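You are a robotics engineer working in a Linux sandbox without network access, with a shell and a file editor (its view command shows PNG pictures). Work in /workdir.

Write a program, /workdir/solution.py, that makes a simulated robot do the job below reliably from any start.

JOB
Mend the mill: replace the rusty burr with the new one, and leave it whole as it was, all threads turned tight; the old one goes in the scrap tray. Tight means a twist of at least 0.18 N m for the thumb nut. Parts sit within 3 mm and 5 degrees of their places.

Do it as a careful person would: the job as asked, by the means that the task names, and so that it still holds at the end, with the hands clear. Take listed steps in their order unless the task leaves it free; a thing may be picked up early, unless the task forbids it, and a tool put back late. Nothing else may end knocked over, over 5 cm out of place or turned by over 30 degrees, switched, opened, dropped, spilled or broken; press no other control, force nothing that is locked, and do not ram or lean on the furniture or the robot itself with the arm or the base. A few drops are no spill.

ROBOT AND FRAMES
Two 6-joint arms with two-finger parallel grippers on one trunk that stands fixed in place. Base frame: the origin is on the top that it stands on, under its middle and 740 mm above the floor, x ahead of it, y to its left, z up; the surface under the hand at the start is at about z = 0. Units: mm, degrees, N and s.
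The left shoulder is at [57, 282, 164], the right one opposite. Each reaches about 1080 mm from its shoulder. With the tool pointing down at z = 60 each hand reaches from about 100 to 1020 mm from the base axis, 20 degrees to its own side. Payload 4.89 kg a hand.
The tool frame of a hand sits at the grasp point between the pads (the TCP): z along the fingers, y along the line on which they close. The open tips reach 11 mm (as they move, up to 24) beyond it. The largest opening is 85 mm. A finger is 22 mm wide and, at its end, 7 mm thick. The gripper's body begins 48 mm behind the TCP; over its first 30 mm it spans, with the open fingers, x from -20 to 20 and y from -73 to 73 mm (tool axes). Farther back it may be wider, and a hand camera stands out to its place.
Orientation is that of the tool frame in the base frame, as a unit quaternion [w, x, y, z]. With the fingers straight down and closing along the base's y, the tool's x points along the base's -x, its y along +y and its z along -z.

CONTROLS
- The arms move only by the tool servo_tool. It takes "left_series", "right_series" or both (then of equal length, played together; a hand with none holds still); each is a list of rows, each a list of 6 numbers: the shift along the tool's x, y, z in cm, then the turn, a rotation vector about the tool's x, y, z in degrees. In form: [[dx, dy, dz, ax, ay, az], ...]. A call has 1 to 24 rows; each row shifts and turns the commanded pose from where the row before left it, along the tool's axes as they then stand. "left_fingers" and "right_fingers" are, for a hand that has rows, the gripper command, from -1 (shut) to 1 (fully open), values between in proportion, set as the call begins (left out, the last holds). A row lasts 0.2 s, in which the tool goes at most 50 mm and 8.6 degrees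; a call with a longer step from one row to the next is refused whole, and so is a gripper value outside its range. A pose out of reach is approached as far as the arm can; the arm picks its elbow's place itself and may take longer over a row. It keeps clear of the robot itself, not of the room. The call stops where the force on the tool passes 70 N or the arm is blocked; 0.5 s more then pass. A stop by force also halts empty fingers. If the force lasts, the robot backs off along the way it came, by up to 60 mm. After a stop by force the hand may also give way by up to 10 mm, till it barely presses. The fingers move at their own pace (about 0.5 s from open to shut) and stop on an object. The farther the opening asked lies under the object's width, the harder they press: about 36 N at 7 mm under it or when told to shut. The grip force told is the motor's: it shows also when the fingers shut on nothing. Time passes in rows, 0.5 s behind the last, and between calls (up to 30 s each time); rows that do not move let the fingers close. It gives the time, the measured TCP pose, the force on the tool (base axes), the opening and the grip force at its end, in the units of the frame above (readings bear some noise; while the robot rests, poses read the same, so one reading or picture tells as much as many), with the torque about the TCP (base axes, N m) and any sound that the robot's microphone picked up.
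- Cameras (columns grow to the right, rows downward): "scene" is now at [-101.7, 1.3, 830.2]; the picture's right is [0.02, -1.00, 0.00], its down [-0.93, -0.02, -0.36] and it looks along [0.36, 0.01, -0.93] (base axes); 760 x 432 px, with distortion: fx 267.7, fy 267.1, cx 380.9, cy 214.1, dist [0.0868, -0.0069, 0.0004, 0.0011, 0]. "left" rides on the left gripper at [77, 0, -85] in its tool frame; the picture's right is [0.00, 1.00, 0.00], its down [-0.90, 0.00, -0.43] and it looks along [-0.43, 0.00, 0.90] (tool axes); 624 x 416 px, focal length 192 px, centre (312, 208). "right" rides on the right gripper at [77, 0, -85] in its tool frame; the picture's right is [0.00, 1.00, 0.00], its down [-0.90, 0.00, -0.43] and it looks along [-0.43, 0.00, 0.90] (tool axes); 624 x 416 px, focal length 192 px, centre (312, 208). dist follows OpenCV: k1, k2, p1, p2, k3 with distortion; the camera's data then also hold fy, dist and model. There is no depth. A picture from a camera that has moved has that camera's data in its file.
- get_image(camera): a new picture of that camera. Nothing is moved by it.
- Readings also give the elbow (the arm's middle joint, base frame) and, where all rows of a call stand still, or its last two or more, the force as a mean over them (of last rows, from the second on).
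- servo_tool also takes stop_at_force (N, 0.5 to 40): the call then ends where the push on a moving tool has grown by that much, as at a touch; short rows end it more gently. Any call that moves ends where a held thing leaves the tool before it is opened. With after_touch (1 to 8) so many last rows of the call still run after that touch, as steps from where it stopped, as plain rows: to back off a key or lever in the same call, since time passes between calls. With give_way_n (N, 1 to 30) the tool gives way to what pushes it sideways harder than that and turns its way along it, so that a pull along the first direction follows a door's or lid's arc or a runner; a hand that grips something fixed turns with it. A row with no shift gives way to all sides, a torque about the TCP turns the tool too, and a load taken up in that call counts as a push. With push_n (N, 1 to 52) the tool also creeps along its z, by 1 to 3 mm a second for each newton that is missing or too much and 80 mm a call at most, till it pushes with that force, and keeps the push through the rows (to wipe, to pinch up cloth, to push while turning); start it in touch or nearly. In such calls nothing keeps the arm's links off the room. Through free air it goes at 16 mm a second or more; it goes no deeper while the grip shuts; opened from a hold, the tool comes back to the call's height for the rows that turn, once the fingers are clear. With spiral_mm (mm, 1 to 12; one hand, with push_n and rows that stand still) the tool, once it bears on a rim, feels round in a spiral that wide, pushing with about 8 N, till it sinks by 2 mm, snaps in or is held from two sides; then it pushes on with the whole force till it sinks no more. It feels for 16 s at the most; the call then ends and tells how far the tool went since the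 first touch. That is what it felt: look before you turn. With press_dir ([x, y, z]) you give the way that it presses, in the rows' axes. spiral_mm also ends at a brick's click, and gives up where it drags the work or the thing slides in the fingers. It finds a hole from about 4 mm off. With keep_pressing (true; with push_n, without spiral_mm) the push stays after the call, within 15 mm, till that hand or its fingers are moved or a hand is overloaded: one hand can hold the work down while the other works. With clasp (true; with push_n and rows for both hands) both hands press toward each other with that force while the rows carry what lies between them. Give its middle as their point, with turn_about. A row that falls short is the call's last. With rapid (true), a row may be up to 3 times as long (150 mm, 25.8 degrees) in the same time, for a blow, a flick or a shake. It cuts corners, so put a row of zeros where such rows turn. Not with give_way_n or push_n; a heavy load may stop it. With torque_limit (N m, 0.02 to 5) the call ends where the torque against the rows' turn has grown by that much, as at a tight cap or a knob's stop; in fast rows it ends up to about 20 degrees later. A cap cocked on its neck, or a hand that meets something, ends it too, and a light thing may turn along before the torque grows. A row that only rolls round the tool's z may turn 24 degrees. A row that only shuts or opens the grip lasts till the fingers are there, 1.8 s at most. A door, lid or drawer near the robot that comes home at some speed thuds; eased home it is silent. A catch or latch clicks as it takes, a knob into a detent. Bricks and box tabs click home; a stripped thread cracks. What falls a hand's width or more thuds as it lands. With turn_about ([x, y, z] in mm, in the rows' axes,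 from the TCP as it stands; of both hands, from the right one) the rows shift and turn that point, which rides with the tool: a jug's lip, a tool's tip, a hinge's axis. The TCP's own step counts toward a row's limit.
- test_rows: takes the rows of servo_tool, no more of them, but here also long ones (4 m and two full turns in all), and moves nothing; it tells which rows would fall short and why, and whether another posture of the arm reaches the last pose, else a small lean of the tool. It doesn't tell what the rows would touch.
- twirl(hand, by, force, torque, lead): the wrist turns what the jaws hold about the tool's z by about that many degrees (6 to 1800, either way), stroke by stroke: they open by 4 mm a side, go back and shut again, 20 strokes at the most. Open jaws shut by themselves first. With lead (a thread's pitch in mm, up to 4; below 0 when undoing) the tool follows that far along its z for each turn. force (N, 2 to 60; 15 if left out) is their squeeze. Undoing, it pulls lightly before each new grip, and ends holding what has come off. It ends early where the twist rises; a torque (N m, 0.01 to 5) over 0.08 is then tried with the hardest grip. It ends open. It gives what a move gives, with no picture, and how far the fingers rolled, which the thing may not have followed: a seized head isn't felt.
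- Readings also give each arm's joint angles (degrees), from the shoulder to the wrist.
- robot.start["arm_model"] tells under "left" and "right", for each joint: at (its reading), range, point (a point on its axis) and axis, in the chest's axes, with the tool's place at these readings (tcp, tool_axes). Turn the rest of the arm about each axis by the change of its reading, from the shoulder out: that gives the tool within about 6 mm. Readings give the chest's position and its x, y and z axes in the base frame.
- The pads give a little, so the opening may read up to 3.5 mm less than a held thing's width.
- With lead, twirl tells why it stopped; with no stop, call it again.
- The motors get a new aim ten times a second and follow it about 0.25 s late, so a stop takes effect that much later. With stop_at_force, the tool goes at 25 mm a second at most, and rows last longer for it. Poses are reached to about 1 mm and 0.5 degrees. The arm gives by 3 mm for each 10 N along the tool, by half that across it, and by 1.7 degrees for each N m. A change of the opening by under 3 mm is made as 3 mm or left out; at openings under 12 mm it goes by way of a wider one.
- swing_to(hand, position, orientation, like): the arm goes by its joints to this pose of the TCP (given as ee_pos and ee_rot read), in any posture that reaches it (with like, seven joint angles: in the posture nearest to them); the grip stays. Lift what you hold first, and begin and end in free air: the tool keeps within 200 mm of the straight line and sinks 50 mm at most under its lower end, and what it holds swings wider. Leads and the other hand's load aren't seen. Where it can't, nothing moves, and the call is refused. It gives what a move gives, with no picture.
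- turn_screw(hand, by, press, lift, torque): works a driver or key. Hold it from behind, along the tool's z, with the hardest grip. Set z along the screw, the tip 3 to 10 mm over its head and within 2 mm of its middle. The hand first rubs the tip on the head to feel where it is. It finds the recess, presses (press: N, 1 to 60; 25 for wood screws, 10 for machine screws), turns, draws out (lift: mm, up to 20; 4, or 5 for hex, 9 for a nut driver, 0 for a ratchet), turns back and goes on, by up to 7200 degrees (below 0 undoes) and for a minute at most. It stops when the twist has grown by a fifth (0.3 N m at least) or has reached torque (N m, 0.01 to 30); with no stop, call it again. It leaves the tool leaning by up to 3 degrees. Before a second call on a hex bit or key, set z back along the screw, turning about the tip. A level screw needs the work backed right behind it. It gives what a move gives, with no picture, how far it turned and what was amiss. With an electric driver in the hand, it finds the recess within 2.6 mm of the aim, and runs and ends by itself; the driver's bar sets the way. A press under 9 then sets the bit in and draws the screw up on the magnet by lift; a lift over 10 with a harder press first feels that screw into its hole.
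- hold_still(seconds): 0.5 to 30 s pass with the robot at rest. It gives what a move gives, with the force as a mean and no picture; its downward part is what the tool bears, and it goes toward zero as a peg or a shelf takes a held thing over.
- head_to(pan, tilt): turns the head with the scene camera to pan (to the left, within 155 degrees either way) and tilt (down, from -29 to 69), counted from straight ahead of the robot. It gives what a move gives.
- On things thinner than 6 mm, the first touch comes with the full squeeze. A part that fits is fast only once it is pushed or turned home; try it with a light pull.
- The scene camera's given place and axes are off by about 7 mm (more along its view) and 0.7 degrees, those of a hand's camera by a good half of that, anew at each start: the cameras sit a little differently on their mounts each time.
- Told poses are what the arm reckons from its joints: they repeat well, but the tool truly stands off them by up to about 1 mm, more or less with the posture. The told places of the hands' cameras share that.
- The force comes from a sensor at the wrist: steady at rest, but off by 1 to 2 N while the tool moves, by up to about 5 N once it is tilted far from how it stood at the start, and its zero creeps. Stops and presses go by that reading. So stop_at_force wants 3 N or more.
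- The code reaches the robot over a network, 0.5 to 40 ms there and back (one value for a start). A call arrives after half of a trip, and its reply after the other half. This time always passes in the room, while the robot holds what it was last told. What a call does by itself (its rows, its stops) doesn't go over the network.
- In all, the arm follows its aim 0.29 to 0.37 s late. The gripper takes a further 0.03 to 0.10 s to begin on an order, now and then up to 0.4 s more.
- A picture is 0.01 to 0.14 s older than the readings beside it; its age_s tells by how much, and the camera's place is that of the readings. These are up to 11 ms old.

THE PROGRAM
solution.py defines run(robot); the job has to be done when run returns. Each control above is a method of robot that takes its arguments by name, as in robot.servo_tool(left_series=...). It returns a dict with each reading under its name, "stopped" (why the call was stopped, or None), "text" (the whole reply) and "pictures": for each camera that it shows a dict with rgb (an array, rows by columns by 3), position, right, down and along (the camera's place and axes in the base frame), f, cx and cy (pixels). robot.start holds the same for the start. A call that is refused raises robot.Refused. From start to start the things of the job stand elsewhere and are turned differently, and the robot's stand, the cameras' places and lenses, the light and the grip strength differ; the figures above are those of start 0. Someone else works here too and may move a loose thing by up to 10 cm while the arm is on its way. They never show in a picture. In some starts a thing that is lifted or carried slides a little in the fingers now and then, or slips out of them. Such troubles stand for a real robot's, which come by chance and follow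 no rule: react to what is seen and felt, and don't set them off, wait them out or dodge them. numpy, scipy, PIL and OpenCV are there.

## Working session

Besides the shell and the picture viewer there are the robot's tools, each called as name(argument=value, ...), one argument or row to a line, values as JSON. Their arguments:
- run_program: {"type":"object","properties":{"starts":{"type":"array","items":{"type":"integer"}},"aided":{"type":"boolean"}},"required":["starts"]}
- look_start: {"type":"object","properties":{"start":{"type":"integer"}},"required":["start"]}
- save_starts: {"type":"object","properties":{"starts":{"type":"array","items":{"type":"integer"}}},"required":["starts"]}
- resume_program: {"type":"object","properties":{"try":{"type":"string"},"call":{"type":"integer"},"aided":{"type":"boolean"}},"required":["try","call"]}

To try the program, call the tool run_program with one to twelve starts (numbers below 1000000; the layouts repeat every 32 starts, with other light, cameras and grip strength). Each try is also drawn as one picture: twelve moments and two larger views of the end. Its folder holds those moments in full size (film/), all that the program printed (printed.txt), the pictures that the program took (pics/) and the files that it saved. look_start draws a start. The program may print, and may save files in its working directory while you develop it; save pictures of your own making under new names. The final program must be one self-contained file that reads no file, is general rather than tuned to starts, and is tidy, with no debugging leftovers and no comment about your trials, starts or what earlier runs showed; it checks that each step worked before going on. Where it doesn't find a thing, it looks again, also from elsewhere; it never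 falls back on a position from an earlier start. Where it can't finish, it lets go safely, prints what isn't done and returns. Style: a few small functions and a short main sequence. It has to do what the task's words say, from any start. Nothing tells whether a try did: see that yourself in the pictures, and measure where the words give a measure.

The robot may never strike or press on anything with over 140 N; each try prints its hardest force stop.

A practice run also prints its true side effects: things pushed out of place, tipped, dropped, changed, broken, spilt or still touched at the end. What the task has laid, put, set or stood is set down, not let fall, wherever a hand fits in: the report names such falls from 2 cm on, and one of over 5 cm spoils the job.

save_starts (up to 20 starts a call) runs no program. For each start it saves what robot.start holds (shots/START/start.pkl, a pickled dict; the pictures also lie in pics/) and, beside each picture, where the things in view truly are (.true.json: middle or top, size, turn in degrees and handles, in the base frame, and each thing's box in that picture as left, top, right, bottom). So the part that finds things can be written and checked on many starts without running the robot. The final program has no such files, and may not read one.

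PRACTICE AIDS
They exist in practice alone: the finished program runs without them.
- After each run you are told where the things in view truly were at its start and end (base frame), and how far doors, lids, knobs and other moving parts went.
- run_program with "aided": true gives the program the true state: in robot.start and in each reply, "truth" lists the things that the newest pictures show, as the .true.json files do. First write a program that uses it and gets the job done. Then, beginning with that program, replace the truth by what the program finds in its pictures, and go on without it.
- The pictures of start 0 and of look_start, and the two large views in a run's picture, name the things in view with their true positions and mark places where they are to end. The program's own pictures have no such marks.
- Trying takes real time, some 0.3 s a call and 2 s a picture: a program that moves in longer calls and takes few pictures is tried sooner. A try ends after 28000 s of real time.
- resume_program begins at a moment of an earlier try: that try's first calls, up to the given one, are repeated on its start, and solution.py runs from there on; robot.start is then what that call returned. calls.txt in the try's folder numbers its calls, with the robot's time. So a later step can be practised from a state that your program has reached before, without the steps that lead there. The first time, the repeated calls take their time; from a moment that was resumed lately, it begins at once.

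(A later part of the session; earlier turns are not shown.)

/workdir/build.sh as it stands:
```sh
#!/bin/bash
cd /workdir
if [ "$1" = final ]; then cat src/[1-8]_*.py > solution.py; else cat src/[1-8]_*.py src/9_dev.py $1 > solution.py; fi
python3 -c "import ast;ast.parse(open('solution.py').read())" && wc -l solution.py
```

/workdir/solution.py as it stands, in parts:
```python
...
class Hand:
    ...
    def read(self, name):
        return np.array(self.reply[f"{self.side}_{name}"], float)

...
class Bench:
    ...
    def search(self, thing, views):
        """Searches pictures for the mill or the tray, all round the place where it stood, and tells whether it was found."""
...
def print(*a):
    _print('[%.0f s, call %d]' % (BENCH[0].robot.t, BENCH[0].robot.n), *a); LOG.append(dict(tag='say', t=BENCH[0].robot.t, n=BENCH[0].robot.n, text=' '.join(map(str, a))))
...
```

```bash
cd /workdir && cat src/3_hand.py src/4_things.py
```

```text
# ---------------------------------------------------------------- the hand

STILL = [[0.0] * 6]
GIVE = np.array([0.012, 0.012, 0.025])  # cm for each N
UPPER_ARM, FOREARM = 425, 392


class Failure(Exception):
    """The job cannot go on."""


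class Mishap(Exception):
    """A step went wrong, and is worth another attempt."""


def rows_along(poses):
    steps = [offset(np.eye(4), inv(before) @ after) for before, after in zip(poses, poses[1:])]
    return [(step / [10, 10, 10, 1, 1, 1]).tolist() for step in steps]


def crossing(start, goal, level, farthest=np.inf):
    """The stops on a level way from over one pose to over another. The tool crosses upright, and may keep near the robot."""
    upright = [downward((min(pose[0, 3], farthest), pose[1, 3], level), heading(pose)) for pose in (start, goal)]
    return [at_height(start, level), *upright, at_height(goal, level)]


def roll(angle):
    """Rows that turn the downward tool about the vertical."""
    count = int(abs(angle) / 23.9) + 1
    return [[0, 0, 0, 0, 0, -angle / count]] * count


def rise(height):
    return [[0, 0, -height / 10, 0, 0, 0]]


class Hand:
    """One arm. It keeps track of the commanded pose (aim), from which rows are counted."""

    def __init__(self, robot, side):
        self.robot, self.side, self.reply = robot, side, robot.start
        self.aim, self.load, self.free_force = self.pose(), None, self.read("force")

    def read(self, name):
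        return np.array(self.reply[f"{self.side}_{name}"], float)

    def pose(self):
        return frame(self.read("ee_pos"), rotation=Rotation.from_quat(np.roll(self.read("ee_rot"), -1)).as_matrix())

    def play(self, rows, opening=None, **options):
        """Plays rows, and tells whether they were stopped."""
        options[f"{self.side}_series"] = np.array(rows, float).tolist()
        if opening is not None:
            options[f"{self.side}_fingers"] = opening / 42.5 - 1
        start, self.reply = self.aim[:3, 3], self.robot.servo_tool(**options)
        for row in rows:
            self.aim = self.aim @ frame(10 * np.array(row[:3])) @ turn(*row[3:])
        stopped, way = self.reply["stopped"], unit(self.aim[:3, 3] - start)
        if stopped and "row's line" in stopped:
            self.aim = frame(start + way * (way @ (self.read("ee_pos") - start)), rotation=self.aim[:3, :3])
        elif stopped or "push_n" in options or "out of reach" in self.reply["text"] or not self.is_at(self.aim):
            self.aim = self.pose()
        if self.load and self.read("width") < 14:
            part, self.load = self.load, None
            part.pose = self.pose() @ part.held
            raise Mishap(f"the {part.name} slipped out of the fingers")
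        return bool(stopped)

    def is_at(self, pose):
        return np.abs(offset(self.pose(), pose)).max() < 3.5

    def move(self, goal, opening=None, step=40, **options):
        rows = rows_along(between(self.aim, goal, step)) + STILL
        return any(self.play(rows[first:first + 24], opening, **options) for first in range(0, len(rows), 24))

    def arrive(self, goal, opening=None, step=40):
        """Moves through free air, makes good what that misses by, and tells whether the hand is there."""
        for _ in range(2):
            if np.abs(offset(self.aim, goal)).max() > 0.1 and self.move(goal, opening, step):
                break
        self.free_force = self.read("force")
        return self.is_at(goal)

    def bear(self, push):
        """Shifts the tool a little, until it pushes on what it holds with a force given in its own axes."""
        self.play(STILL * 3)
        for _ in range(4):
            missing = push + (self.read("mean force") - self.free_force) @ self.aim[:3, :3]
            if np.abs(missing).max() < 0.6:
                break
            self.play([[*(missing * GIVE), 0, 0, 0]] + STILL * 3)

    def grip(self, opening):
        self.play(STILL * 2, opening)
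        return self.read("width")

    def reaches(self, goal):
        """Whether the arm can go to a pose from above, the last of the way along the fingers, and leave it straight up."""
        back, level = goal @ frame((0, 0, -55)), max(self.aim[2, 3], 220)
        stops = [self.aim, *crossing(self.aim, back, level), back, goal, lifted(goal, 20), at_height(goal, level)]
        rows = sum((rows_along(between(*leg, 45)) for leg in zip(stops, stops[1:], (300, 300, 200, 300, 70, 30, 30, 100))), [])
        return "every row" in self.robot.test_rows(**{f"{self.side}_series": rows})["text"]


def placed_balls(poses, balls):
    """Balls (centre and radius) that ride with a pose, for each of many poses."""
    centres = balls[:, :3] @ poses[:, :3, :3].transpose(0, 2, 1) + poses[:, None, :3, 3]
    return np.dstack([centres, np.broadcast_to(balls[:, 3], centres.shape[:2])])


def finger_balls(opening):
    tip, half = finger_reach(opening), opening / 2
    balls = [(x, half + 3.5, tip - depth, 3.5) for x in (-9, 0, 9) for depth in (3.5, 12, 21)]
    linkage = np.linspace((0, half + 21, tip - 49, 14), (0, 57 + half / 8, -64 - half / 2, 16), 4)
    balls = np.vstack([balls, (0, half + 10, tip - 34, 11), (0, half + 4, tip - 58, 20), (0, 32, -80, 20), linkage])
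    return np.vstack([balls, balls * [1, -1, 1, 1]])


def hand_balls(tools, opening):
    """The right hand with its camera, wrist and forearm as balls, for each of many tool poses."""
    body = [(0, 0, -z, radius) for z, radius in ((72, 22), (112, 42), (135, 45), (165, 46), (200, 48))]
    body += [(45, 0, -115, 22), (77, 0, -95, 28)]
    wrist = tools[:, :3, 3] - 242 * tools[:, :3, 2]
    outward = wrist[:, :2] - ARM_BASE
    plane = np.arctan2(outward[:, 1], outward[:, 0]) - np.arcsin(134 / np.maximum(norm(outward, axis=1), 135))
    across = np.c_[-np.sin(plane), np.cos(plane), 0 * plane]
    housing = wrist + 100 * unit(np.cross(across, tools[:, :3, 2]))
    end = housing - 127 * across
    inward = np.r_[ARM_BASE, 163] - end
    span = norm(inward, axis=1, keepdims=True)
    bend = np.arccos(np.clip((span ** 2 + FOREARM ** 2 - UPPER_ARM ** 2) / (2 * span * FOREARM), -1, 1))
    forearm = unit(inward) * np.cos(bend) + unit(np.cross(across, inward)) * np.sin(bend)
    joints = np.stack([wrist, housing, housing - 64 * across] + [end + length * forearm for length in range(0, 301, 60)], 1)
    joints = np.dstack([joints, np.broadcast_to([52] * 4 + [46] * 5, joints.shape[:2])])
    return np.hstack([placed_balls(tools, np.vstack([finger_balls(opening), body])), joints])


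# ---------------------------------------------------------------- things and space

class Thing:
    """Something on the table. Its colour gathers round its waist, and it looks the same after a turn by period."""

    def __init__(self, name, shape, colour, waist, size, period):
        self.name, self.shape, self.colour, self.period = name, shape, colour, period
        self.waist, self.size = np.array(waist, float), size
        self.pose, self.mounted = None, False


class Part(Thing):
    """A loose part of the mill.

    seat: its pose on the mill; entry: how far above that it begins to engage; force: the push that seats it.
    grip: the tool's pose in its frame, the opening to approach with, and its width in the fingers.
    yaws: the turns of the hand against it with which it can be fitted; flips: those with which it can be tipped over.
    """

    def __init__(self, looks, seat, entry, force, grip, yaws, flips):
        super().__init__(*looks)
        self.seat, self.entry, self.force, self.yaws, self.flips = seat, entry, force, yaws, flips
        self.grip, self.opening, self.width = grip
        self.held, self.parked = None, False


def new_burr(name, colour):
    """A burr is gripped at a slant, so that the gripper's body passes the shaft and the fingers reach deep."""
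    looks, grip = (name, burr_shape(colour), colour, (0, 0, 11), 40, 90), downward((10.9, 0, 32.4), 180) @ turn(y=-20)
    return Part(looks, frame((0, 0, 78)), 12, 6, (grip, 64, 46.1), range(0, 360, 90), range(0, 360, 90))


def new_nut(x):
    looks, grip = ("thumb nut", NUT, "brass", (0, 0, 13), 22, 0), downward((0, 0, 29), 180)
    return Part(looks, frame((x, 0, 104)), 9, 5, (grip, 42, 25.6), range(0, 360, 30), range(0, 360, 15))


def new_hopper():
    looks, grip = ("hopper", HOPPER, "red", (0, 0, 32), 50, 180), downward((0, 0, 38.3), 180)
    return Part(looks, frame((0, 0, 100)), 22, 6, (grip, 78, 60.1), (0, 180, 25, -25, 155, 205), (90, 270))


def new_crank():
    looks, grip = ("crank", CRANK, "wood", (75.2, 0, 23), 24, 360), downward((0, 0, 25.6), 180)
    return Part(looks, frame((0, 0, 147.4)), 19, 12, (grip, 42, 23.2), (0, 25, -25, 50, -50), (90, 270))


CELL, TALLEST = 8, 275
GRID = np.mgrid[0:560:CELL, -440:520:CELL, CELL / 2:290:CELL].transpose(1, 2, 3, 0)


class Space:
    """How far it is to the things that have no model.

    All counts as filled until a picture shows it empty, but tall things, like standing cards, lean away from the robot.
    """

    def __init__(self):
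        self.empty, self.field = np.zeros(GRID.shape[:3], bool), None

    def carve(self, views, known):
        for shape, pose in known:
            self.empty[~self.empty] = shape.distance(apply(inv(pose), GRID[~self.empty])) < CELL
        for view in views:
            points = GRID[~self.empty]
            explained = (view.colour("table", points) > 0.5) | ~view.clear(view.ground(points), known)
            self.empty[~self.empty] = explained & view.clear(points, known) & (points[:, 2] < view.camera()[2, 3])
        filled = np.logical_and.accumulate(~self.empty, axis=2)
        footprint = ndimage.binary_opening(filled[..., 0], np.ones((2, 2)))
        depth = CELL * ndimage.maximum_filter1d(footprint.cumsum(0), 9, axis=1)
        filled &= GRID[..., 2] < (footprint * (15 + 2.9 * depth))[..., None]
        outside, inside = ndimage.distance_transform_edt(~filled), ndimage.distance_transform_edt(filled)
        self.field = CELL * np.where(filled, 0.5 - inside, outside - 0.5)

    def distance(self, points):
        cells = np.moveaxis((points - GRID[0, 0, 0]) / CELL, -1, 0)
        return np.maximum(ndimage.map_coordinates(self.field, cells, order=1, mode="nearest"), points[..., 2] - TALLEST)


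def colour_peaks(thing, views, others, weight, space=None):
    """The places of the grid at which the pictures agree best on the thing's colour, the likeliest first.

    Given the space, a colour counts for less where something else lies behind that may have it.
    """
    points, total, count = GRID[weight > 0], 0, 0.5
    for view in views:
        seen, ground = view.clear(points, others), view.ground(points)
        trust = np.where(view.clear(ground, others) & (space.distance(ground) > 0), 1, 0.35) if space else 1
        total, count = total + seen * trust * view.colour(thing.colour, points), count + seen
    share = np.zeros(weight.shape)
    share[weight > 0] = (total / count) ** 2
    share = weight * ndimage.gaussian_filter(share, thing.size / CELL / 3, mode="constant")
    peaks = (share == ndimage.maximum_filter(share, 2 * thing.size // CELL + 1)) & (share > 0.02 * share.max())
    return list(GRID[peaks][np.argsort(-share[peaks])])


def fit_standing(thing, place, views, others):
    """The best pose of a thing that stands upright with its foot near a place."""
    poses = [frame(place, yaw) for yaw in range(0, thing.period, 6)]
    return best_fit(thing.shape, sweep(thing.shape, poses, views, others, 36, 3)[:4], views, others)


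def fit_near(thing, expected, views, others, reach):
    """The best pose of a thing that may have been shifted and turned a little on its support."""
    step = 1 + reach // 16
    turned = [spun(expected, angle) for angle in (range(-9 * step, 10 * step, 3) if thing.period else [0])]
    return best_fit(thing.shape, [expected] + sweep(thing.shape, turned, views, others, reach, step)[:2], views, others)


def on_table(part, pose):
    return lifted(pose, -part.shape.lowest(pose))


def overflow(part, pose, views):
    """How much of a part's colour shows just outside its outline."""
    beyond, shares = 1.5 * part.shape.points - 0.5 * part.shape.inner, []
    for view in views:
        eye = apply(inv(pose), view.camera()[:3, 3])
        shares.append(view.colour(part.colour, apply(pose, beyond[~part.shape.hides(eye, 2 * beyond - eye, 1)])))
    return np.concatenate(shares).mean()


def unburied(part, pose, others):
    """From 1 down to 0, as more of a part would lie inside the table or other things."""
    points = apply(pose, part.shape.points[::3])
    inside = [shape.distance(apply(inv(place), points)) < -7 for shape, place in others]
    return (1 - np.any(inside + [points[:, 2] < -3.5], axis=0).mean()) ** 3


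def fit_lying(part, place, views, others, pitch):
    """The best pose of a part that lies any way up near a place, with its x axis sloping by about the pitch."""
    shape, starts = part.shape, []
    for side, slope in product(range(0, 360 if part.period == 360 else 181, 30), {pitch, -pitch}):
        yaws = range(0, 360 if side % 180 or pitch else max(part.period, 1), 10 if part.period else 15)
        poses = [frame(place, yaw) @ turn(y=slope) @ turn(x=side) @ frame(-part.waist) for yaw in yaws]
        rough = sweep(shape, poses, views, others, 1.1 * part.size, part.size / 12 + 2, range(-28, 37, 4))[:6 if pitch else None]
        if not pitch:
            rough += sweep(shape, [on_table(part, pose) for pose in poses], views, others, 1.1 * part.size, 2)[:6]
        starts += sweep(shape, rough, views, others, 6, 1.5, (-6, -4, -2, 0, 2, 4))[:2 if pitch else 3]

    def merit(pose):
        return match(shape, pose, views, others) * (1 - overflow(part, pose, views)) * unburied(part, pose, others)

    starts += [fit(shape, start, views, others, FREE, np.geomspace(shape.radius / 2, 3, 11)) for start in starts]
    steps = np.vstack([np.zeros(6), np.eye(6), -np.eye(6)]) * [2, 2, 3, 6, 6, 4]
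    for scale in (2, 1, 1, 0):
        pose = max((fit(shape, start, views, others, FREE) for start in starts), key=merit)
        starts = [nudged(pose @ frame(part.waist), scale * step) @ frame(-part.waist) for step in steps]
    level = [frame(apply(pose, shape.middle), heading(pose)) @ turn(y=flip) @ frame(-shape.middle) for flip in (0, 180)]
    starts = level if abs(tilt(pose) - 90) > 82 else [pose]
    score, pose = best_fit(shape, [on_table(part, start) if shape.lowest(start) < 3 else start for start in starts], views, others)
    return score * unburied(part, pose, others), pose
```

```bash
cd /workdir && cat src/5_bench.py src/6_handling.py
```

```text
# ---------------------------------------------------------------- seeing and moving about

SURE = 0.3
STATIONS = [downward((240, 60, 340), 0), downward((330, -170, 300), 0), downward((220, 200, 300), 180),
            downward((240, -100, 340), 120), downward((200, 160, 340), 60)]


class Bench:
    """The right hand, and all that is known of the things on the table."""

    def __init__(self, robot):
        self.robot, self.hand = robot, Hand(robot, "right")
        self.lens, self.space, self.missed = None, Space(), []
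        self.tray_place = None  # where the tray stood before any part fell
        self.mill = Thing("mill", BODY, "iron", (0, 0, 60), 90, 180)
        self.shaft = Thing("shaft", SHAFT, "steel", (0, 0, 156), 10, 60)
        self.tray = Thing("scrap tray", TRAY, "blue", (0, 0, 12), 80, 180)
        self.block = Thing("block", BLOCK, "wood", (0, 0, 20), 60, 180)
        self.crank, self.hopper, self.nuts = new_crank(), new_hopper(), [new_nut(66), new_nut(-66)]
        self.rusty, self.new = new_burr("rusty burr", "rust"), new_burr("new burr", "steel")
        self.things = [self.mill, self.shaft, self.tray, self.block, self.crank, self.hopper, *self.nuts, self.rusty, self.new]

    def others(self, *skipped):
        known = [thing for thing in self.things if thing.pose is not None and thing not in skipped]
        return [(FIXTURES, np.eye(4))] + [(thing.shape, thing.pose) for thing in known]

    def look(self):
        picture = self.robot.get_image(camera="right")["pictures"]["right"]
        self.lens, self.hand.aim = self.lens or Lens(picture), self.hand.pose()
        if self.hand.load:
            self.hand.load.pose = self.hand.pose() @ self.hand.load.held
        return View(picture, self.lens, self.hand.pose(), float(self.hand.read("width")))

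    def crowding(self, balls, margin, *skipped):
        """For each set of balls, a cost for coming nearer than the margin to things, and a steeper one for meeting them."""
        centres, radii = balls[..., :3], balls[..., 3]
        gaps = np.min([shape.distance(apply(inv(pose), centres)) for shape, pose in self.others(*skipped)], axis=0)
        sure, unsure = radii - gaps, radii - self.space.distance(centres)
        terms = (1, sure + margin), (10, sure - 0.5), (0.3, unsure + margin), (radii / 20, unsure - 6), (20, radii - centres[..., 2])
        return sum(weight * np.maximum(depth, 0) for weight, depth in terms).sum(-1)

    def moving_balls(self, tools, opening):
        """The hand and its load as balls."""
        balls, part = hand_balls(tools, opening), self.hand.load
        if part:
            points = apply(part.held, part.shape.sparse)
            balls = np.hstack([balls, placed_balls(tools, np.c_[points, np.full(len(points), -0.6)])])
        return balls

    def clear_level(self, stops, lowest):
        """The best height for the hand and its load to pass through these stops, and what it costs."""
        tools, options = np.vstack([between(*leg, 12) for leg in zip(stops, stops[1:])]), []
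        for level in lowest + np.arange(0, max(300 - lowest, 1), 10):
            balls = self.moving_balls(np.array([at_height(tool, level) for tool in tools]), self.hand.read("width"))
            low = np.maximum(14 + balls[..., 3] - balls[..., 2], 0).sum()
            cost = self.crowding(balls, 14, self.hand.load).sum() + low
            options.append((cost + 0.2 * level, level))
            if cost < 1:
                break
        return min(options)

    def travel(self, goal, opening=None):
        """Goes up, across and down to a pose, and tells whether the hand got there."""
        hand = self.hand
        for lowest in (0, 240):
            start, lowest = hand.aim, max(lowest, hand.aim[2, 3], goal[2, 3])
            ways = {farthest: self.clear_level(crossing(start, goal, 0, farthest), lowest) for farthest in (np.inf, 250)}
            farthest = min(ways, key=lambda farthest: ways[farthest][0] + 15 * (farthest < np.inf))
            stops = crossing(start, goal, ways[farthest][1], farthest)
            if all(hand.is_at(stop) or hand.arrive(stop, opening if i > 1 else None) for i, stop in enumerate(stops)):
                return hand.arrive(goal, opening, 25)
        return False

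    def look_around(self, place, height):
        """Takes pictures of a place from three sides, and follows the things near it that were pushed aside."""
        centre, views = np.clip(place[:2], (125, -330), (410, 420)), []
        for base, room in ((ARM_BASE, 300), (IDLE_BASE, 180)):
            centre = base + unit(centre - base) * max(norm(centre - base), room)
        for yaw in (-50, 65, 180) if heading(self.hand.aim) < 65 else (180, 65, -50):
            stations = [downward((x, centre[1], 0), yaw) for x in np.arange(centre[0], min(centre[0] - 1, 240), -25)]
            levels = np.array([self.clear_level([station, station], height) for station in stations])
            best = np.argmin(levels[:, 0] + 6 * np.arange(len(stations)))
            self.travel(at_height(stations[best], levels[best, 1]))
            views.append(self.look())
        for thing in self.things:
            standing = thing.pose is not None and not thing.mounted and thing is not self.hand.load
            near = standing and norm(thing.pose[:2, 3] - centre) < 100 + thing.shape.radius
            if near and not self.track(thing, views, 36) and thing is self.tray:
                self.search(thing, views)
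        return views

    def note(self, thing, pose):
        """Takes a new pose of a thing. What is mounted on the mill goes with it."""
        if thing is self.mill:
            for rider in self.things:
                if rider.mounted:
                    rider.pose = pose @ inv(thing.pose) @ rider.pose
        thing.pose = pose

    def track(self, thing, views, reach=10):
        """Measures a thing near where it is expected, and tells whether it is there."""
        score, pose = fit_near(thing, thing.pose, views, self.others(thing), reach)
        if score > SURE:
            self.note(thing, pose)
        return score > SURE

    def find_stack(self, stack, views):
        """Finds things that stand squarely on each other at known heights, by the colour of the first."""
        (first, height), others = stack[0], self.others()
        layer = GRID[..., 2] // CELL == (height + first.waist[2]) // CELL
        for extra in [None, *STATIONS[2:]]:
            if extra is not None:
                self.hand.move(at_height(self.hand.aim, 340))
                self.hand.move(extra)
                views = [*views[:2], self.look()]
            best = 0, []
            for place in colour_peaks(first, views, others, layer)[:4]:
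                pose = fit_standing(first, (*place[:2], height), views, others)[1]
                placed = [(thing.shape, at_height(pose, z)) for thing, z in stack]
                fits = [best_fit(shape, [start], views, others + placed[:i] + placed[i + 1:])
                        for i, (shape, start) in enumerate(placed)]
                best = max(best, (np.mean([score for score, _ in fits]), fits), key=lambda item: item[0])
            if best[0] > 0.24:
                for (thing, _), (_, pose) in zip(stack, best[1]):
                    thing.pose = pose
                return
        raise Failure(f"the {stack[-1][0].name} was not found")

    def search(self, thing, views):
        """Searches pictures for the mill or the tray, all round the place where it stood, and tells whether it was found."""
        others = self.others(thing, *(rider for rider in self.things if rider.mounted))
        places = thing.pose[:3, 3] + np.mgrid[-72:73:72, -72:73:72, 0:1].reshape(3, -1).T
        rough = max((fit_standing(thing, place, views, others) for place in places), key=lambda item: item[0])[1]
        score, pose = fit_near(thing, rough, views, others, 15)
        if score > 0.26:
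            self.note(thing, nearest_alike(pose, thing.pose, thing.period))
        return score > 0.26

    def find_moved(self, thing):
        if not any(self.search(thing, self.look_around(thing.pose[:3, 3], height)) for height in (220, 300)):
            raise Failure(f"the {thing.name} was not found")

    def likelihood(self, part, place):
        """For each cell of the grid, how likely a part that was lost at a place has come to rest there."""
        gap = np.min([GRID[..., 2]] + [shape.distance(apply(inv(pose), GRID)) for shape, pose in self.others(part)[1:]], axis=0)
        possible = (gap > 2) & (gap < 50) & (self.space.distance(GRID) > -16)
        return possible * (0.1 + 1 / (1 + (norm(GRID[..., :2] - place[:2], axis=-1) / 70) ** 2))

    def sightings(self, part, last):
        """Goes to the likely places of a lost part one by one, and gives the best fit at each."""
        tried = []
        for station in [last, *STATIONS[:3]]:
            views = self.look_around(station[:3, 3], 220)
            others, weight = self.others(), self.likelihood(part, apply(last, part.waist))
            places = colour_peaks(part, views, others, weight, self.space)[:3]
            if best_fit(part.shape, [last], views, others, FREE)[0] > SURE:
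                places.insert(0, apply(last, part.waist))
            for place in places:
                if all(norm(place - other) > 12 for other in tried):
                    tried.append(place)
                    close, others = self.look_around(place, place[2] + 80), self.others()
                    near = colour_peaks(part, close, others, weight * (norm(GRID - place, axis=-1) < 30), self.space)
                    for pitch in (0, 25, 50, 75) if part.period > 90 else (0,):
                        score, pose = fit_lying(part, [*near, place][0], close, others, pitch)
                        yield score, pose
                        if score < 0.14 and pitch == 0:
                            break

    def find_loose(self, part):
        """Looks for a part that fell or was moved, first round the place where it was last known."""
        last, best, found = part.pose, SURE, None
        part.pose, part.mounted, part.parked = None, False, False
        self.tray_place = self.tray.pose if self.tray_place is None else self.tray_place
        self.travel(at_height(self.hand.aim, max(self.hand.aim[2, 3], 200)))
        self.hand.grip(85)
        for score, pose in self.sightings(part, last):
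            if score > best and (score > 0.5 or self.space.distance(apply(pose, part.waist[None])) > -14):
                best, found = score, pose
            if best > 0.38:
                break
        if found is None:
            raise Failure(f"the {part.name} was not found")
        part.pose = nearest_alike(found, last, part.period)


def nearest_alike(pose, wanted, period):
    """Of the poses in which a thing looks the same, the one that is turned least from the wanted."""
    alike = [pose @ turn(z=angle) for angle in range(0, 360, period or 5)]
    return max(alike, key=lambda other: (other[:3, :3] * wanted[:3, :3]).sum())


# ---------------------------------------------------------------- picking up and setting down

# A tool pose in a part's frame. If the part can't be fitted with it, rest is how it is set down and then is the
# grasp after that. slack is how far the width in the fingers may be off.
Grasp = namedtuple("Grasp", "pose cost rest then slack", defaults=(None, None, 3.5))


def leaning(tools):
    return np.degrees(np.arccos(np.clip(-tools[..., 2, 2], -1, 1)))


def wrist_can(tools):
    """Which tool poses lean little enough and keep the wrist's last joint off its ends."""
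    outward = tools[:, :2, 3] - ARM_BASE
    plane = np.degrees(np.arctan2(outward[:, 1], outward[:, 0]) - np.arcsin(134 / np.maximum(norm(outward, axis=1), 135)))
    return (leaning(tools) < 58) & (np.abs(plane - [heading(tool) for tool in tools]) < 160)


def fitting_grasps(part):
    """Grasps with which a part can be fitted to the mill."""
    for yaw in part.yaws:
        pose = turn(z=yaw) @ part.grip
        yield Grasp(pose, 0.1 * abs(heading(part.pose @ pose) - 85) + 0.3 * (part.period > 90) * abs((yaw + 90) % 180 - 90))


def righting_grasps(part):
    """Slanted grasps at a part's waist, to set it down upright or, failing that, on its side."""
    level = np.degrees(np.arctan2(part.pose[2, 1], part.pose[2, 0])) if part.period == 0 else 0
    tip = finger_reach(part.width)
    for yaw, slant in product(level + np.array(part.flips), np.outer((10, 20, 35, 45, 55, 70, 90, 110, 125, 135, 145), (1, -1)).flat):
        waist, rest = frame(part.waist, yaw), turn(z=-yaw)
        then = turn(z=yaw - 180 if part.period < 180 else 0) @ part.grip
        if abs(slant) > 60:
            rest, then = turn(y=-90 * np.sign(slant)) @ rest, waist @ turn(y=190 + 45 * np.sign(slant)) @ frame((0, 0, 5 - tip))
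        rest, slanted = on_table(part, rest), waist @ turn(y=180 + slant)
        for bite, shift in product((12, 8, 5, 2.5), (0, 4, -4)):
            yield Grasp(slanted @ frame((shift, 0, bite - tip)), 0.2 * abs(slant) - 2 * bite + abs(shift), rest, then)


def rough_grasps(part, proper):
    """Grasps at any turn, good enough to carry a part that is hemmed in to a place with room for a proper one."""
    tip, rest = finger_reach(part.width), on_table(part, part.pose)
    tools = rest @ [grasp.pose for grasp in proper]
    efforts = [effort(grasp, 60) for grasp in proper] + grounding(tools, part.opening) + 1000 * (leaning(tools) > 57)
    for yaw, lean in product(range(-75, 196, 15), (0, 20, -20, 35, -35, 50, -50)):
        slanted = inv(part.pose) @ downward(apply(part.pose, part.waist), yaw) @ turn(y=lean)
        for bite, shift in product((8, 4), (0, 5, -5)):
            cost = 50 + 0.3 * abs(lean) - 2 * bite + 2 * abs(shift)
            yield Grasp(slanted @ frame((shift, 0, bite - tip)), cost, rest, proper[efforts.argmin()].pose, 0.6 * part.width)


def effort(grasp, detour):
    return grasp.cost + (0 if grasp.rest is None else detour * (1 + tilt(grasp.rest) / 90 + (grasp.slack > 5)))


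def grounding(tools, opening):
    balls = hand_balls(tools, opening)
    return 200 * np.maximum(balls[..., 3] - balls[..., 2], 0).sum(-1)


def charged(grasps, costs, most):
    """The grasps with more costs added, less those that then cost too much."""
    return [grasp._replace(cost=grasp.cost + cost) for grasp, cost in zip(grasps, costs) if grasp.cost + cost < most]


def sound(part, grasps):
    """Charges grasps for fouling the part on the way in, and the table as it is set down."""
    grasps = list(grasps)
    poses = np.array([grasp.pose for grasp in grasps])
    costs = grounding([np.eye(4) if grasp.rest is None else grasp.rest for grasp in grasps] @ poses, part.width)
    for back in (0, 6, 14, 24):
        fingers = placed_balls(poses @ frame((0, 0, -back)), finger_balls(part.opening))
        depth = fingers[..., 3] - part.shape.distance(fingers[..., :3])
        costs += (3 * np.maximum(depth + 1, 0) + 40 * np.maximum(depth - 0.5, 0)).sum(-1)
    return charged(grasps, costs, 800)


def roomy(bench, part, grasps):
    """Charges grasps for how much the hand is hemmed in, and for misses at the same place."""
    tools = part.pose @ np.reshape([grasp.pose for grasp in grasps], (-1, 4, 4))
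    grasps, tools = compress(grasps, wrist_can(tools)), tools[wrist_can(tools)]
    ways = (tools @ frame((0, 0, -25)), part.opening), (tools, part.opening), (tools, part.width)
    costs = 10 * sum(bench.crowding(hand_balls(*way), 2, part) for way in ways) + 0.3 * np.maximum(leaning(tools) - 45, 0)
    for missed in bench.missed:
        costs += 300 * (norm((tools - missed)[:, :3] * [1, 1, 1, 0.02], axis=(1, 2)) < 0.6)
    return charged(grasps, costs, 2500)


def plan_grasp(bench, part):
    """The best grasp that the arm can reach."""
    if part.mounted:
        return min(fitting_grasps(part), key=lambda grasp: abs(heading(part.pose @ grasp.pose) - heading(bench.mill.pose) - 180))
    proper, refused = sound(part, chain(fitting_grasps(part), righting_grasps(part))), []
    grasps = roomy(bench, part, proper + sound(part, rough_grasps(part, proper)))
    for grasp in sorted(grasps, key=lambda grasp: effort(grasp, 500 if part.parked else 60)):
        if not any(np.allclose(grasp.pose[:3, :3], other) for other in refused):
            if bench.hand.reaches(part.pose @ grasp.pose):
                return grasp
            refused.append(grasp.pose[:3, :3])
    raise Failure(f"the {part.name} lies where the hand cannot grip it")


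def miss(bench, tool, reason):
    bench.missed.append(tool)
    raise Mishap(reason)


def approach(bench, part):
    """Brings the open hand over the part, until a look from there shows it where it was expected. Gives the grasp."""
    for _ in range(6):
        grasp, expected = plan_grasp(bench, part), part.pose
        if not bench.travel(expected @ grasp.pose @ frame((0, 0, -60 if part.mounted else -45)), part.opening):
            miss(bench, expected @ grasp.pose, f"the hand did not get to the {part.name}")
        if bench.hand.read("width") < part.opening - 3:
            bench.hand.grip(part.opening)
        view = bench.look()
        if part.mounted and not bench.track(bench.mill, [view]):
            bench.find_moved(bench.mill)
        elif not bench.track(part, [view]):
            bench.missed.append(expected @ grasp.pose)
            bench.find_loose(part)
        elif np.abs(offset(expected, part.pose)).max() < 3:
            return grasp
    raise Mishap(f"the {part.name} did not stay in place")


def take(bench, part, grasp):
    hand, goal = bench.hand, part.pose @ grasp.pose
    hand.move(goal @ frame((0, 0, -38)))
    hand.move(goal, step=5, stop_at_force=8)
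    if norm(offset(hand.pose(), goal)[:3]) > 4:
        miss(bench, goal, f"the fingers met something on their way to the {part.name}")
    if abs(hand.grip(0) - part.width) > grasp.slack:
        miss(bench, goal, f"the fingers missed the {part.name}")
    closing = hand.pose()[:3, 1]
    part.pose = frame(closing * (closing @ (hand.pose() - goal)[:3, 3])) @ part.pose
    if tilt(part.pose) < 5:
        bench.track(part, [bench.look()], 2)
    part.held, bench.missed = inv(hand.pose()) @ part.pose, []


def lift_off(bench, part):
    """Lifts the gripped part straight up, clear of what it sat on."""
    hand, threaded = bench.hand, norm(part.pose[:2, 3] - bench.mill.pose[:2, 3]) < 20
    hand.load, part.mounted = part, False
    if hand.move(lifted(hand.aim, max(170 - part.pose[2, 3], 15) if threaded else 15), step=5, stop_at_force=20):
        raise Mishap(f"the {part.name} is caught")


def release(bench, part):
    hand = bench.hand
    part.pose, hand.load = hand.pose() @ part.held, None
    hand.grip(part.opening)
    hand.move(hand.aim @ frame((0, 0, -45)), step=15)


def back_off(bench):
    """Puts down what is held, lets go, and draws the hand away."""
    hand, part = bench.hand, bench.hand.load
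    if part:
        hand.load = None
        hand.move(lifted(hand.aim, -(hand.pose() @ part.held)[2, 3]), step=5, stop_at_force=5)
        release(bench, part)
    elif hand.aim[2, 3] < 200:
        if hand.read("width") > 5:
            hand.grip(min(hand.read("width") + 8, 85))
        hand.move(hand.aim @ frame((0, 0, -45)), step=15)


def plan_spot(bench, part, rest, then):
    """A pose on the table, near by and with room round it, in which to set the held part down and grasp it again."""
    hand, grasp = bench.hand, inv(part.held)
    places = np.mgrid[105:410:15, -270:440:15, 10:11].reshape(3, -1).T
    places = places[np.abs(norm(places[:, :2] - ARM_BASE, axis=1) - 557) < 293]
    places = places[bench.crowding(np.c_[places, np.full(len(places), 6)][:, None], 20, part) == 0]
    rest = frame((*-apply(rest, part.shape.middle)[:2], 0)) @ rest
    spots = np.array([frame((x, y, 0), yaw - heading(rest @ grasp)) @ rest for x, y, _ in places for yaw in range(-60, 181, 30)])
    costs = np.array([0.2 * norm(offset(hand.aim, tool)[:2]) + 0.05 * abs(heading(tool) - heading(hand.aim)) for tool in spots @ grasp])
    costs[~wrist_can(spots @ then)] = np.inf
    for some in np.array_split(np.arange(len(spots)), 8):
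        costs[some] += bench.crowding(bench.moving_balls(spots[some] @ grasp, part.opening), 28, part)
        costs[some] += 10 * bench.crowding(hand_balls(spots[some] @ then, part.opening), 6, part)
    for _ in range(40):
        spot = spots[costs.argmin()]
        if hand.reaches(spot @ grasp) and hand.reaches(spot @ then):
            return spot
        costs += 100 * (norm(spots[:, :2] - spot[:2], axis=(1, 2)) < 25)
    raise Failure(f"there is no room for the {part.name}")


def set_down(bench, part, target, goal=None):
    """Sets the held part down gently, and checks that it rests at the target. A tool pose to do it with may be given."""
    hand, goal = bench.hand, target @ inv(part.held) if goal is None else goal
    if not bench.travel(lifted(goal, 18)):
        raise Mishap(f"the hand did not get to the place for the {part.name}")
    if not hand.move(lifted(goal, -5), step=4, stop_at_force=5):
        raise Mishap(f"the {part.name} did not touch down")
    release(bench, part)
    part.pose, part.parked = target, True
    if not bench.track(part, [bench.look()], 15):
        raise Mishap(f"the {part.name} did not stay where it was put")


def park(bench, part):
    set_down(bench, part, plan_spot(bench, part, np.eye(4), inv(part.held)))


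def fetch(bench, part):
    """Picks the part up so that it can be fitted, setting it upright first if it has to."""
    for _ in range(6):
        grasp = approach(bench, part)
        take(bench, part, grasp)
        if part in bench.nuts and min(norm((bench.mill.pose @ nut.seat - part.pose)[:3, 3]) for nut in bench.nuts) < 12:
            unscrew(bench, part)
        lift_off(bench, part)
        if grasp.rest is None:
            return
        set_down(bench, part, plan_spot(bench, part, grasp.rest, grasp.then))
    raise Mishap(f"the {part.name} is not upright")


def bring(bench, part, finish):
    """Fetches a part and finishes with it, and begins again after a mishap."""
    for _ in range(9):
        try:
            fetch(bench, part)
            return finish(bench, part)
        except Mishap as mishap:
            print(f"Trying again: {mishap}.")
            back_off(bench)
            if not part.mounted:
                bench.find_loose(part)
    raise Failure(f"the {part.name} could not be handled")
```

```bash
cd /workdir && cat src/7_job.py src/9_dev.py; pkill -f lb.py; ls runs | tail -n 15
```

```text
# ---------------------------------------------------------------- the job

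STROKE = -80, 205
TIGHT = 0.27


def make_room(robot, hand):
    """Takes both hands away from the far side of the table, and raises the idle one."""
    idle = Hand(robot, "left")
    x, y, z = hand.aim[:3, 3]
    hand.move(downward((min(x, 290), y, max(z, 300)), 0))
    hand.move(STATIONS[1])
    x, y, z = idle.aim[:3, 3]
    idle.move(downward((min(x, 300), y, max(z, 400)), 0))
    idle.move(downward((230, 235, 620), 0))


def survey(bench):
    """Finds all things, and the error of the camera's mount."""
    hand, mill, views = bench.hand, bench.mill, []
    make_room(bench.robot, hand)
    for station in STATIONS[:2]:
        hand.move(station)
        views.append(bench.look())
    bench.find_stack([(bench.hopper, 100), (mill, 0)], views)
    rough = nearest_alike(bench.hopper.pose, frame(yaw=-90), 180)
    close, apparent = [], []
    for yaw, height in ((20, 240), (120, 215), (200, 240), (heading(rough) + 180, 215)):
        hand.move(downward((*rough[:2, 3], height), yaw))
        close.append(bench.look())
        starts = sweep(HOPPER, [spun(rough, angle) for angle in range(-12, 13, 3)], close[-1:], [], 20, 1.5)
        apparent.append(at_height(best_fit(HOPPER, starts[:2], close[-1:])[1], 0))
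    mill.pose = calibrate(bench.lens, [(BODY, np.eye(4)), (HOPPER, bench.hopper.seat), (CRANK, frame((0, 0, 147.4)) @ turn(y=3))]
                          + [(NUT, nut.seat) for nut in bench.nuts], close, apparent)
    mill.pose = nearest_alike(mill.pose, frame(yaw=-90), 180)
    for part in (bench.hopper, bench.rusty, *bench.nuts):
        part.pose, part.mounted = mill.pose @ part.seat, True
    turned = [mill.pose @ bench.crank.seat @ turn(z=angle) @ turn(y=3) for angle in range(0, 360, 3)]
    score, pose = best_fit(CRANK, sweep(CRANK, turned, close, bench.others(), 2, 1)[:2], close, bench.others())
    if score < SURE or not bench.track(bench.hopper, close):
        raise Failure("the mill does not look as expected")
    bench.crank.seat = bench.crank.seat @ turn(z=heading(pose) - heading(mill.pose))
    bench.crank.pose, bench.shaft.pose = pose, at_height(mill.pose @ bench.crank.seat, 0)
    bench.crank.mounted = bench.shaft.mounted = True
    bench.find_stack([(bench.block, 0), (bench.new, 20)], views + close)
    bench.find_stack([(bench.tray, 0)], views + close)
    bench.space.carve(views + close, bench.others())


def regrip(hand, nut, yaw, height):
    """Takes a new grip on a nut that is on its stud, and gives the twist that the empty hand reads."""
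    hand.grip(36)
    hand.play(roll(yaw - heading(hand.aim)) + rise(np.clip(height, 104, 110) + nut.grip[2, 3] - hand.aim[2, 3]) + STILL)
    slack = hand.read("moment")[2]
    if abs(hand.grip(0) - nut.width) > 3.5:
        raise Mishap("the thumb nut is not on its stud")
    return slack


def unscrew(bench, nut):
    """Turns the gripped nut off its stud, until a light pull lifts it."""
    hand, (low, high), height = bench.hand, STROKE, nut.pose[2, 3]
    for _ in range(14):
        regrip(hand, nut, low, height)
        before, height = hand.read("mean force")[2], height + (high - low) / 360
        hand.play(roll(high - low))
        if height > 110.1:
            hand.play(rise(4) + STILL * 3)
            if hand.read("mean force")[2] - before > -4:
                nut.pose = frame((*hand.pose()[:2, 3], 110 + 4), heading(hand.aim) + 180)
                nut.held = inv(hand.pose()) @ nut.pose
                return
    raise Failure("a thumb nut does not come off")


def tighten(hand, nut):
    """Turns the nut on in small steps, and tells whether it got tight."""
    slack = regrip(hand, nut, 150, 104)
    for _ in range(30):
        hand.play(roll(-4) + STILL)
        if hand.read("moment")[2] - slack > TIGHT:
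            return True
    return False


def screw_on(bench, nut):
    """Turns the nut down its stud until the twist rises at the end of the thread, and then tight."""
    hand, (low, high), height = bench.hand, STROKE, 110
    hand.load = None
    for _ in range(16):
        regrip(hand, nut, high, height)
        stopped = hand.play(roll(low - high), torque_limit=0.1)
        height -= (high - heading(hand.aim)) / 360
        if stopped and height < 104.6 and tighten(hand, nut):
            return
    raise Mishap("the thumb nut does not get tight")


def measure_hold(bench, part, view):
    """The pose of the part in the hand, where it may have slid down or turned since it was gripped."""
    expected, others = view.tool @ part.held, bench.others(part)
    turns = (0, -4, 4, -8, 8) if part.period > 90 else (0,)
    starts = [lifted(spun(expected, angle), -slide) for slide in (0, 2, 4, 7, 10) for angle in turns]
    starts.sort(key=lambda start: -match(part.shape, start, [view], others))
    score, pose = best_fit(part.shape, starts[:4], [view], others, HELD)
    return inv(view.tool) @ pose if score > 0.25 else part.held


def seat_pose(bench, part):
    """Where the part has to go, turned the way that suits the hand best."""
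    seat = bench.mill.pose @ part.seat
    if part is bench.crank:
        seat[:2, 3] = bench.shaft.pose[:2, 3]
    return nearest_alike(seat, downward((0, 0, 0), heading(bench.mill.pose) + 180) @ part.held, part.period)


def hover(bench, part, height):
    """Holds the part over its seat, and gives the tool pose that seats it, going by a new picture."""
    hand = bench.hand
    for _ in range(4):
        expected = seat_pose(bench, part) @ inv(part.held)
        if norm(offset(hand.aim, expected)[:2]) > 8:
            bench.travel(lifted(expected, height))
        elif hand.move(lifted(expected, height), step=5, stop_at_force=part.force):
            return expected
        view = bench.look()
        if not bench.track(bench.mill, [view]):
            bench.find_moved(bench.mill)
            continue
        part.held = measure_hold(bench, part, view)
        goal = seat_pose(bench, part) @ inv(part.held)
        if np.abs(offset(hand.pose(), goal)[[0, 1, 5]]).max() < 2.5:
            return goal
        hand.move(at_height(goal, hand.aim[2, 3]))
    raise Mishap(f"the {part.name} cannot be lined up")


def insert(bench, part):
    """Lowers the held part onto its seat, feeling for it where it catches."""
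    hand, extra = bench.hand, 6 if part in bench.nuts else 0
    if norm(part.seat[:2, 3]) < 20 and part.seat[2, 3] + part.entry < 166:
        hand.move(at_height(hover(bench, part, 172 - part.seat[2, 3]), hand.aim[2, 3]))
    for _ in range(3):
        goal = lifted(hover(bench, part, part.entry + extra + 4), extra)
        hand.move(at_height(goal, hand.aim[2, 3]))
        hand.move(at_height(hand.aim, goal[2, 3] - 6), step=4, stop_at_force=part.force)
        for feeling in ({}, {"spiral_mm": 3}):
            if hand.pose()[2, 3] - goal[2, 3] > 2:
                hand.play(STILL * 2, push_n=part.force + 2, press_dir=(-hand.aim[2, :3]).tolist(), **feeling)
        if hand.pose()[2, 3] - goal[2, 3] < 2:
            return
        hand.move(at_height(hand.aim, goal[2, 3] + part.entry + 4), step=10)
    park(bench, part)
    raise Mishap(f"the {part.name} did not go home")


def check_seated(bench, part):
    """Checks by sight that the part sits at its place on the mill."""
    part.pose, part.mounted = nearest_alike(bench.mill.pose @ part.seat, part.pose, part.period), True
    views = [bench.look()]
    if not bench.track(bench.mill, views):
        views = look_from_both_sides(bench, 210)
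    seat = part.pose
    if not bench.track(part, views, 4) or norm(offset(seat, part.pose)[:2]) > 3 or abs(offset(seat, part.pose)[5]) > 7:
        part.mounted = False
        raise Mishap(f"the {part.name} does not sit right")


def fit_part(bench, part):
    insert(bench, part)
    if part in bench.nuts:
        screw_on(bench, part)
    release(bench, part)
    check_seated(bench, part)


def look_from_both_sides(bench, height):
    for _ in range(3):
        views = []
        for side in (-70, 70):
            yaw = np.clip(heading(bench.mill.pose) + 180 + side, -60, 190)
            bench.travel(downward((*bench.mill.pose[:2, 3], height), yaw), 64)
            views.append(bench.look())
        if bench.track(bench.mill, views):
            return views
        bench.find_moved(bench.mill)
    raise Failure("the mill does not stay in place")


def align_shaft(bench):
    """Turns the shaft by its flats so that the crank will point the way it did."""
    hand, shaft = bench.hand, bench.shaft
    for _ in range(4):
        views, others = look_from_both_sides(bench, 195), bench.others(shaft)
        wanted = at_height(bench.mill.pose @ bench.crank.seat, 0)
        starts = sweep(SHAFT, [spun(wanted, angle) for angle in range(-30, 30, 6)], views, others, 3, 0.5)
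        shaft.pose = nearest_alike(best_fit(SHAFT, starts[:4], views, others)[1], wanted, 60)
        error = offset(shaft.pose, wanted)[5]
        if abs(error) < 2:
            return
        flats = nearest_alike(shaft.pose, frame(yaw=-100), 60) @ downward((0, 0, 177), 180)
        bench.travel(lifted(flats, 18), 24)
        if not hand.move(flats, step=5, stop_at_force=8):
            hand.grip(0)
            hand.move(spun(flats, error))
            hand.grip(24)
        hand.move(lifted(hand.aim, 18))


def level_crank(bench):
    """The crank has play on the shaft and droops when let go. Pressed down at its hub, it comes up again."""
    hand = bench.hand
    hub = frame((*bench.shaft.pose[:2, 3], 164.2), heading(bench.mill.pose @ bench.crank.seat))
    touch = hub @ turn(y=2) @ downward((0, 0, finger_reach(0)), 180)
    if bench.travel(lifted(touch, 14)) and hand.grip(0) < 2:
        hand.move(lifted(touch, -4), step=2, stop_at_force=3)
        hand.bear(np.array([0, 0, 6]))
        hand.play([[0.06, 0, 0, 0, 0, 0]] * 3 + STILL * 3)
        hand.play(rise(0.17) * 20)
        hand.move(lifted(touch, 20), step=10)


def fit_crank(bench, crank):
    hand = bench.hand
    insert(bench, crank)
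    hand.move(spun(hand.aim, offset(hand.pose() @ crank.held, bench.mill.pose @ crank.seat)[5]))
    release(bench, crank)
    for limit in (3.8, 3.8, 4, 4.3, 4.6):
        level_crank(bench)
        views, seat = look_from_both_sides(bench, 210), bench.mill.pose @ crank.seat
        starts = [lifted(seat, z) @ turn(z=yaw) @ turn(y=droop) for z in (0, 1.5) for yaw in (-3, 0, 3) for droop in (2, 4.5)]
        score, crank.pose = best_fit(CRANK, starts, views, bench.others(crank), (2, 2, 2, 5, 5, 5))
        error = offset(seat, crank.pose)
        crank.mounted = score > SURE and norm(error[:3]) < 4 and tilt(crank.pose) < 7
        if not crank.mounted:
            raise Mishap("the crank does not sit right")
        if norm(error[3:]) < limit:
            return
    raise Mishap("the crank hangs askew")


def roomiest(bench, choices, opening, thing):
    """Of several series of tool poses for handling a thing, the one that leaves most room and that the arm can reach."""
    def cost(tools):
        return bench.crowding(hand_balls(tools, opening), 15, thing).sum() + 0.1 * abs(heading(tools[0]) - 120)

    for tools in sorted(np.array(choices), key=cost):
        if wrist_can(tools).all() and all(bench.hand.reaches(tool) for tool in tools):
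            return tools
    raise Failure("the scrap tray is out of reach")


def discard(bench, burr):
    """Sets the burr down in the middle of the scrap tray, with the tool upright, as there is little room there."""
    tray, height = bench.tray, -burr.shape.lowest(downward((0, 0, 0), 0) @ burr.held)
    for _ in range(3):
        target = lifted(tray.pose, 4)
        choices = [[target @ downward((0, 0, height), yaw)] for yaw in range(0, 360, 90)]
        goal, = roomiest(bench, choices, burr.opening, burr)
        bench.travel(lifted(goal, 80))
        if not bench.track(tray, [bench.look()], 36):
            bench.find_moved(tray)
        elif norm(offset(target, tray.pose)[:2]) < 6:
            return set_down(bench, burr, target, goal)
    raise Mishap("the scrap tray did not stay in place")


def scrap(bench):
    """Puts the rusty burr in the tray. Should it slip into a corner there, out of the fingers' reach, it may stay."""
    burr = bench.rusty
    try:
        bring(bench, burr, discard)
    except Failure:
        if burr.pose is None or (np.abs(apply(inv(bench.tray.pose) @ burr.pose, burr.waist)) > (48, 38, 30)).any():
            raise


def restore_tray(bench):
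    """Draws the tray back by one of its walls, if a falling part has knocked it far aside."""
    hand, tray, place = bench.hand, bench.tray, bench.tray_place
    walls = [turn(z=90 * side) @ downward((0, 48.1 + 10 * (side % 2), 36), yaw) for side in range(4) for yaw in (0, 180)]
    for _ in range(4):
        if place is None or norm(offset(tray.pose, place)[:2]) < 35 and abs(offset(tray.pose, place)[5]) < 20:
            return
        start, goal = roomiest(bench, [[tray.pose @ wall, place @ wall] for wall in walls], 24, tray)
        if bench.travel(lifted(start, 45), 24) and not hand.move(start, step=5, stop_at_force=8):
            hand.grip(0)
            hand.move(goal, step=5, stop_at_force=12)
            hand.grip(24)
        hand.move(lifted(hand.aim, 45))
        bench.find_moved(tray)
    raise Mishap("the scrap tray is out of place")


def run(robot):
    bench = Bench(robot)
    steps = [("finding the things", survey),
             ("taking off the crank", bring, bench.crank, park),
             *[("taking off a thumb nut", bring, nut, park) for nut in bench.nuts],
             ("taking off the hopper", bring, bench.hopper, park),
             ("putting the rusty burr in the scrap tray", scrap),
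             ("fitting the new burr", bring, bench.new, fit_part),
             ("fitting the hopper", bring, bench.hopper, fit_part),
             *[("tightening a thumb nut", bring, nut, fit_part) for nut in bench.nuts],
             ("turning the shaft back", align_shaft),
             ("fitting the crank", bring, bench.crank, fit_crank),
             ("leaving the tray in its place", restore_tray)]
    try:
        while steps:
            _, action, *arguments = steps[0]
            action(bench, *arguments)
            steps.pop(0)
        print("The mill is mended.")
    except (Failure, Mishap, robot.Refused) as trouble:
        print(f"Stopped: {trouble}. Not done: {', '.join(step[0] for step in steps)}.")
        back_off(bench)
    bench.hand.move(at_height(bench.hand.aim, 300))


# ---- development logging
import pickle, time, traceback, sys
LOG = []
def _caller():
    f = sys._getframe(2); names = []
    while f and len(names) < 3:
        if not f.f_code.co_name.startswith(('_', '<')): names.append(f.f_code.co_name)
        f = f.f_back
    return '<'.join(names)
class Spy:
    def __init__(s, robot): s.r = robot; s.start = robot.start; s.Refused = robot.Refused; s.t = 0; s.n = 0
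    def get_image(s, **k):
        r = s.r.get_image(**k); s.n += 1
        LOG.append(dict(tag='pic', n=s.n, who=_caller(), t=s.t, pic={a: b for a, b in r['pictures']['right'].items() if a != 'rgb'}, truth=r.get('truth'),
                        p=BENCH[0].hand.pose()[:3, 3], R=BENCH[0].hand.pose()[:3, :3], w=float(BENCH[0].hand.read('width')),
                        things=[(t.name, None if t.pose is None else t.pose.copy()) for t in BENCH[0].things], corr=BENCH[0].lens and BENCH[0].lens.correction))
        return r
    def test_rows(s, **k):
        r = s.r.test_rows(**k); s.n += 1
        if 'every row' not in r['text']: LOG.append(dict(tag='test', n=s.n, t=s.t, text=r['text']))
        return r
    def servo_tool(s, **k):
        r = s.r.servo_tool(**k); s.n += 1; s.t = r['t']
        ex = [l for l in r['text'].split('\n') if not l.startswith(('t:', 'left_', 'right_', 'chest', 'head pan', 'right joints', 'left joints'))]
        P = frame(r['right_ee_pos'], rotation=Rotation.from_quat(np.roll(r['right_ee_rot'], -1)).as_matrix())
        LOG.append(dict(tag='move', n=s.n, who=_caller(), t=r['t'], p=P[:3, 3], yaw=heading(P), lean=float(leaning(P)), F=r['right_force'], M=r['right_moment'], w=r['right_width'], ex=ex,
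                        opt={a: b for a, b in k.items() if 'series' not in a}))
        return r
BENCH = []
_init, _best_fit, _run, _print = Bench.__init__, best_fit, run, print
def _bench_init(s, robot): _init(s, robot); BENCH[:] = [s]
Bench.__init__ = _bench_init
def best_fit(shape, poses, views, others=(), errors=FLAT):
    out = _best_fit(shape, poses, views, others, errors)
    name = [t.name for t in BENCH[0].things if t.shape is shape][0]
    LOG.append(dict(tag='fit', who=_caller(), name=name, score=out[0], pose=out[1], start=poses[0], t=BENCH[0].robot.t, n=BENCH[0].robot.n))
    return out
def print(*a):
    _print('[%.0f s, call %d]' % (BENCH[0].robot.t, BENCH[0].robot.n), *a); LOG.append(dict(tag='say', t=BENCH[0].robot.t, n=BENCH[0].robot.n, text=' '.join(map(str, a))))
def run(robot):
    try: _run(Spy(robot))
    except Exception: _print(traceback.format_exc()[-900:])
    finally: pickle.dump(LOG, open('log.pkl', 'wb'))
032_start36
033_start36
034_start36
035_start32
035_start36
035_start45
035_start48
035_start50
035_start51
035_start52
035_start54
035_start62
035_start65
035_start70
035_start75
```

```bash
cd /workdir && cp -r src src_036 && ./build.sh final && python3 - <<'E'
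import ast,re
s=open('solution.py').read()
t=ast.parse(s)
names=[n.name for n in ast.walk(t) if isinstance(n,(ast.FunctionDef,ast.ClassDef))]
names+=[x.id for n in t.body if isinstance(n,ast.Assign) for y in n.targets for x in ast.walk(y) if isinstance(x,ast.Name)]
print('unused:',[n for n in set(names) if len(re.findall(r'\b'+n+r'\b',s))<2])
print('longest line',max(map(len,s.split('\n'))))
print([ (n.name,n.end_lineno-n.lineno) for n in ast.walk(t) if isinstance(n,ast.FunctionDef) and n.end_lineno-n.lineno>22])
print([l for l in s.split('\n') if re.search(r'open\(|pickle|truth|sleep|start \d',l)])
E
python3 -c "import solution"
```

```text
1441 solution.py
unused: ['run']
longest line 136
[('survey', 29), ('__init__', 24)]
[]
```

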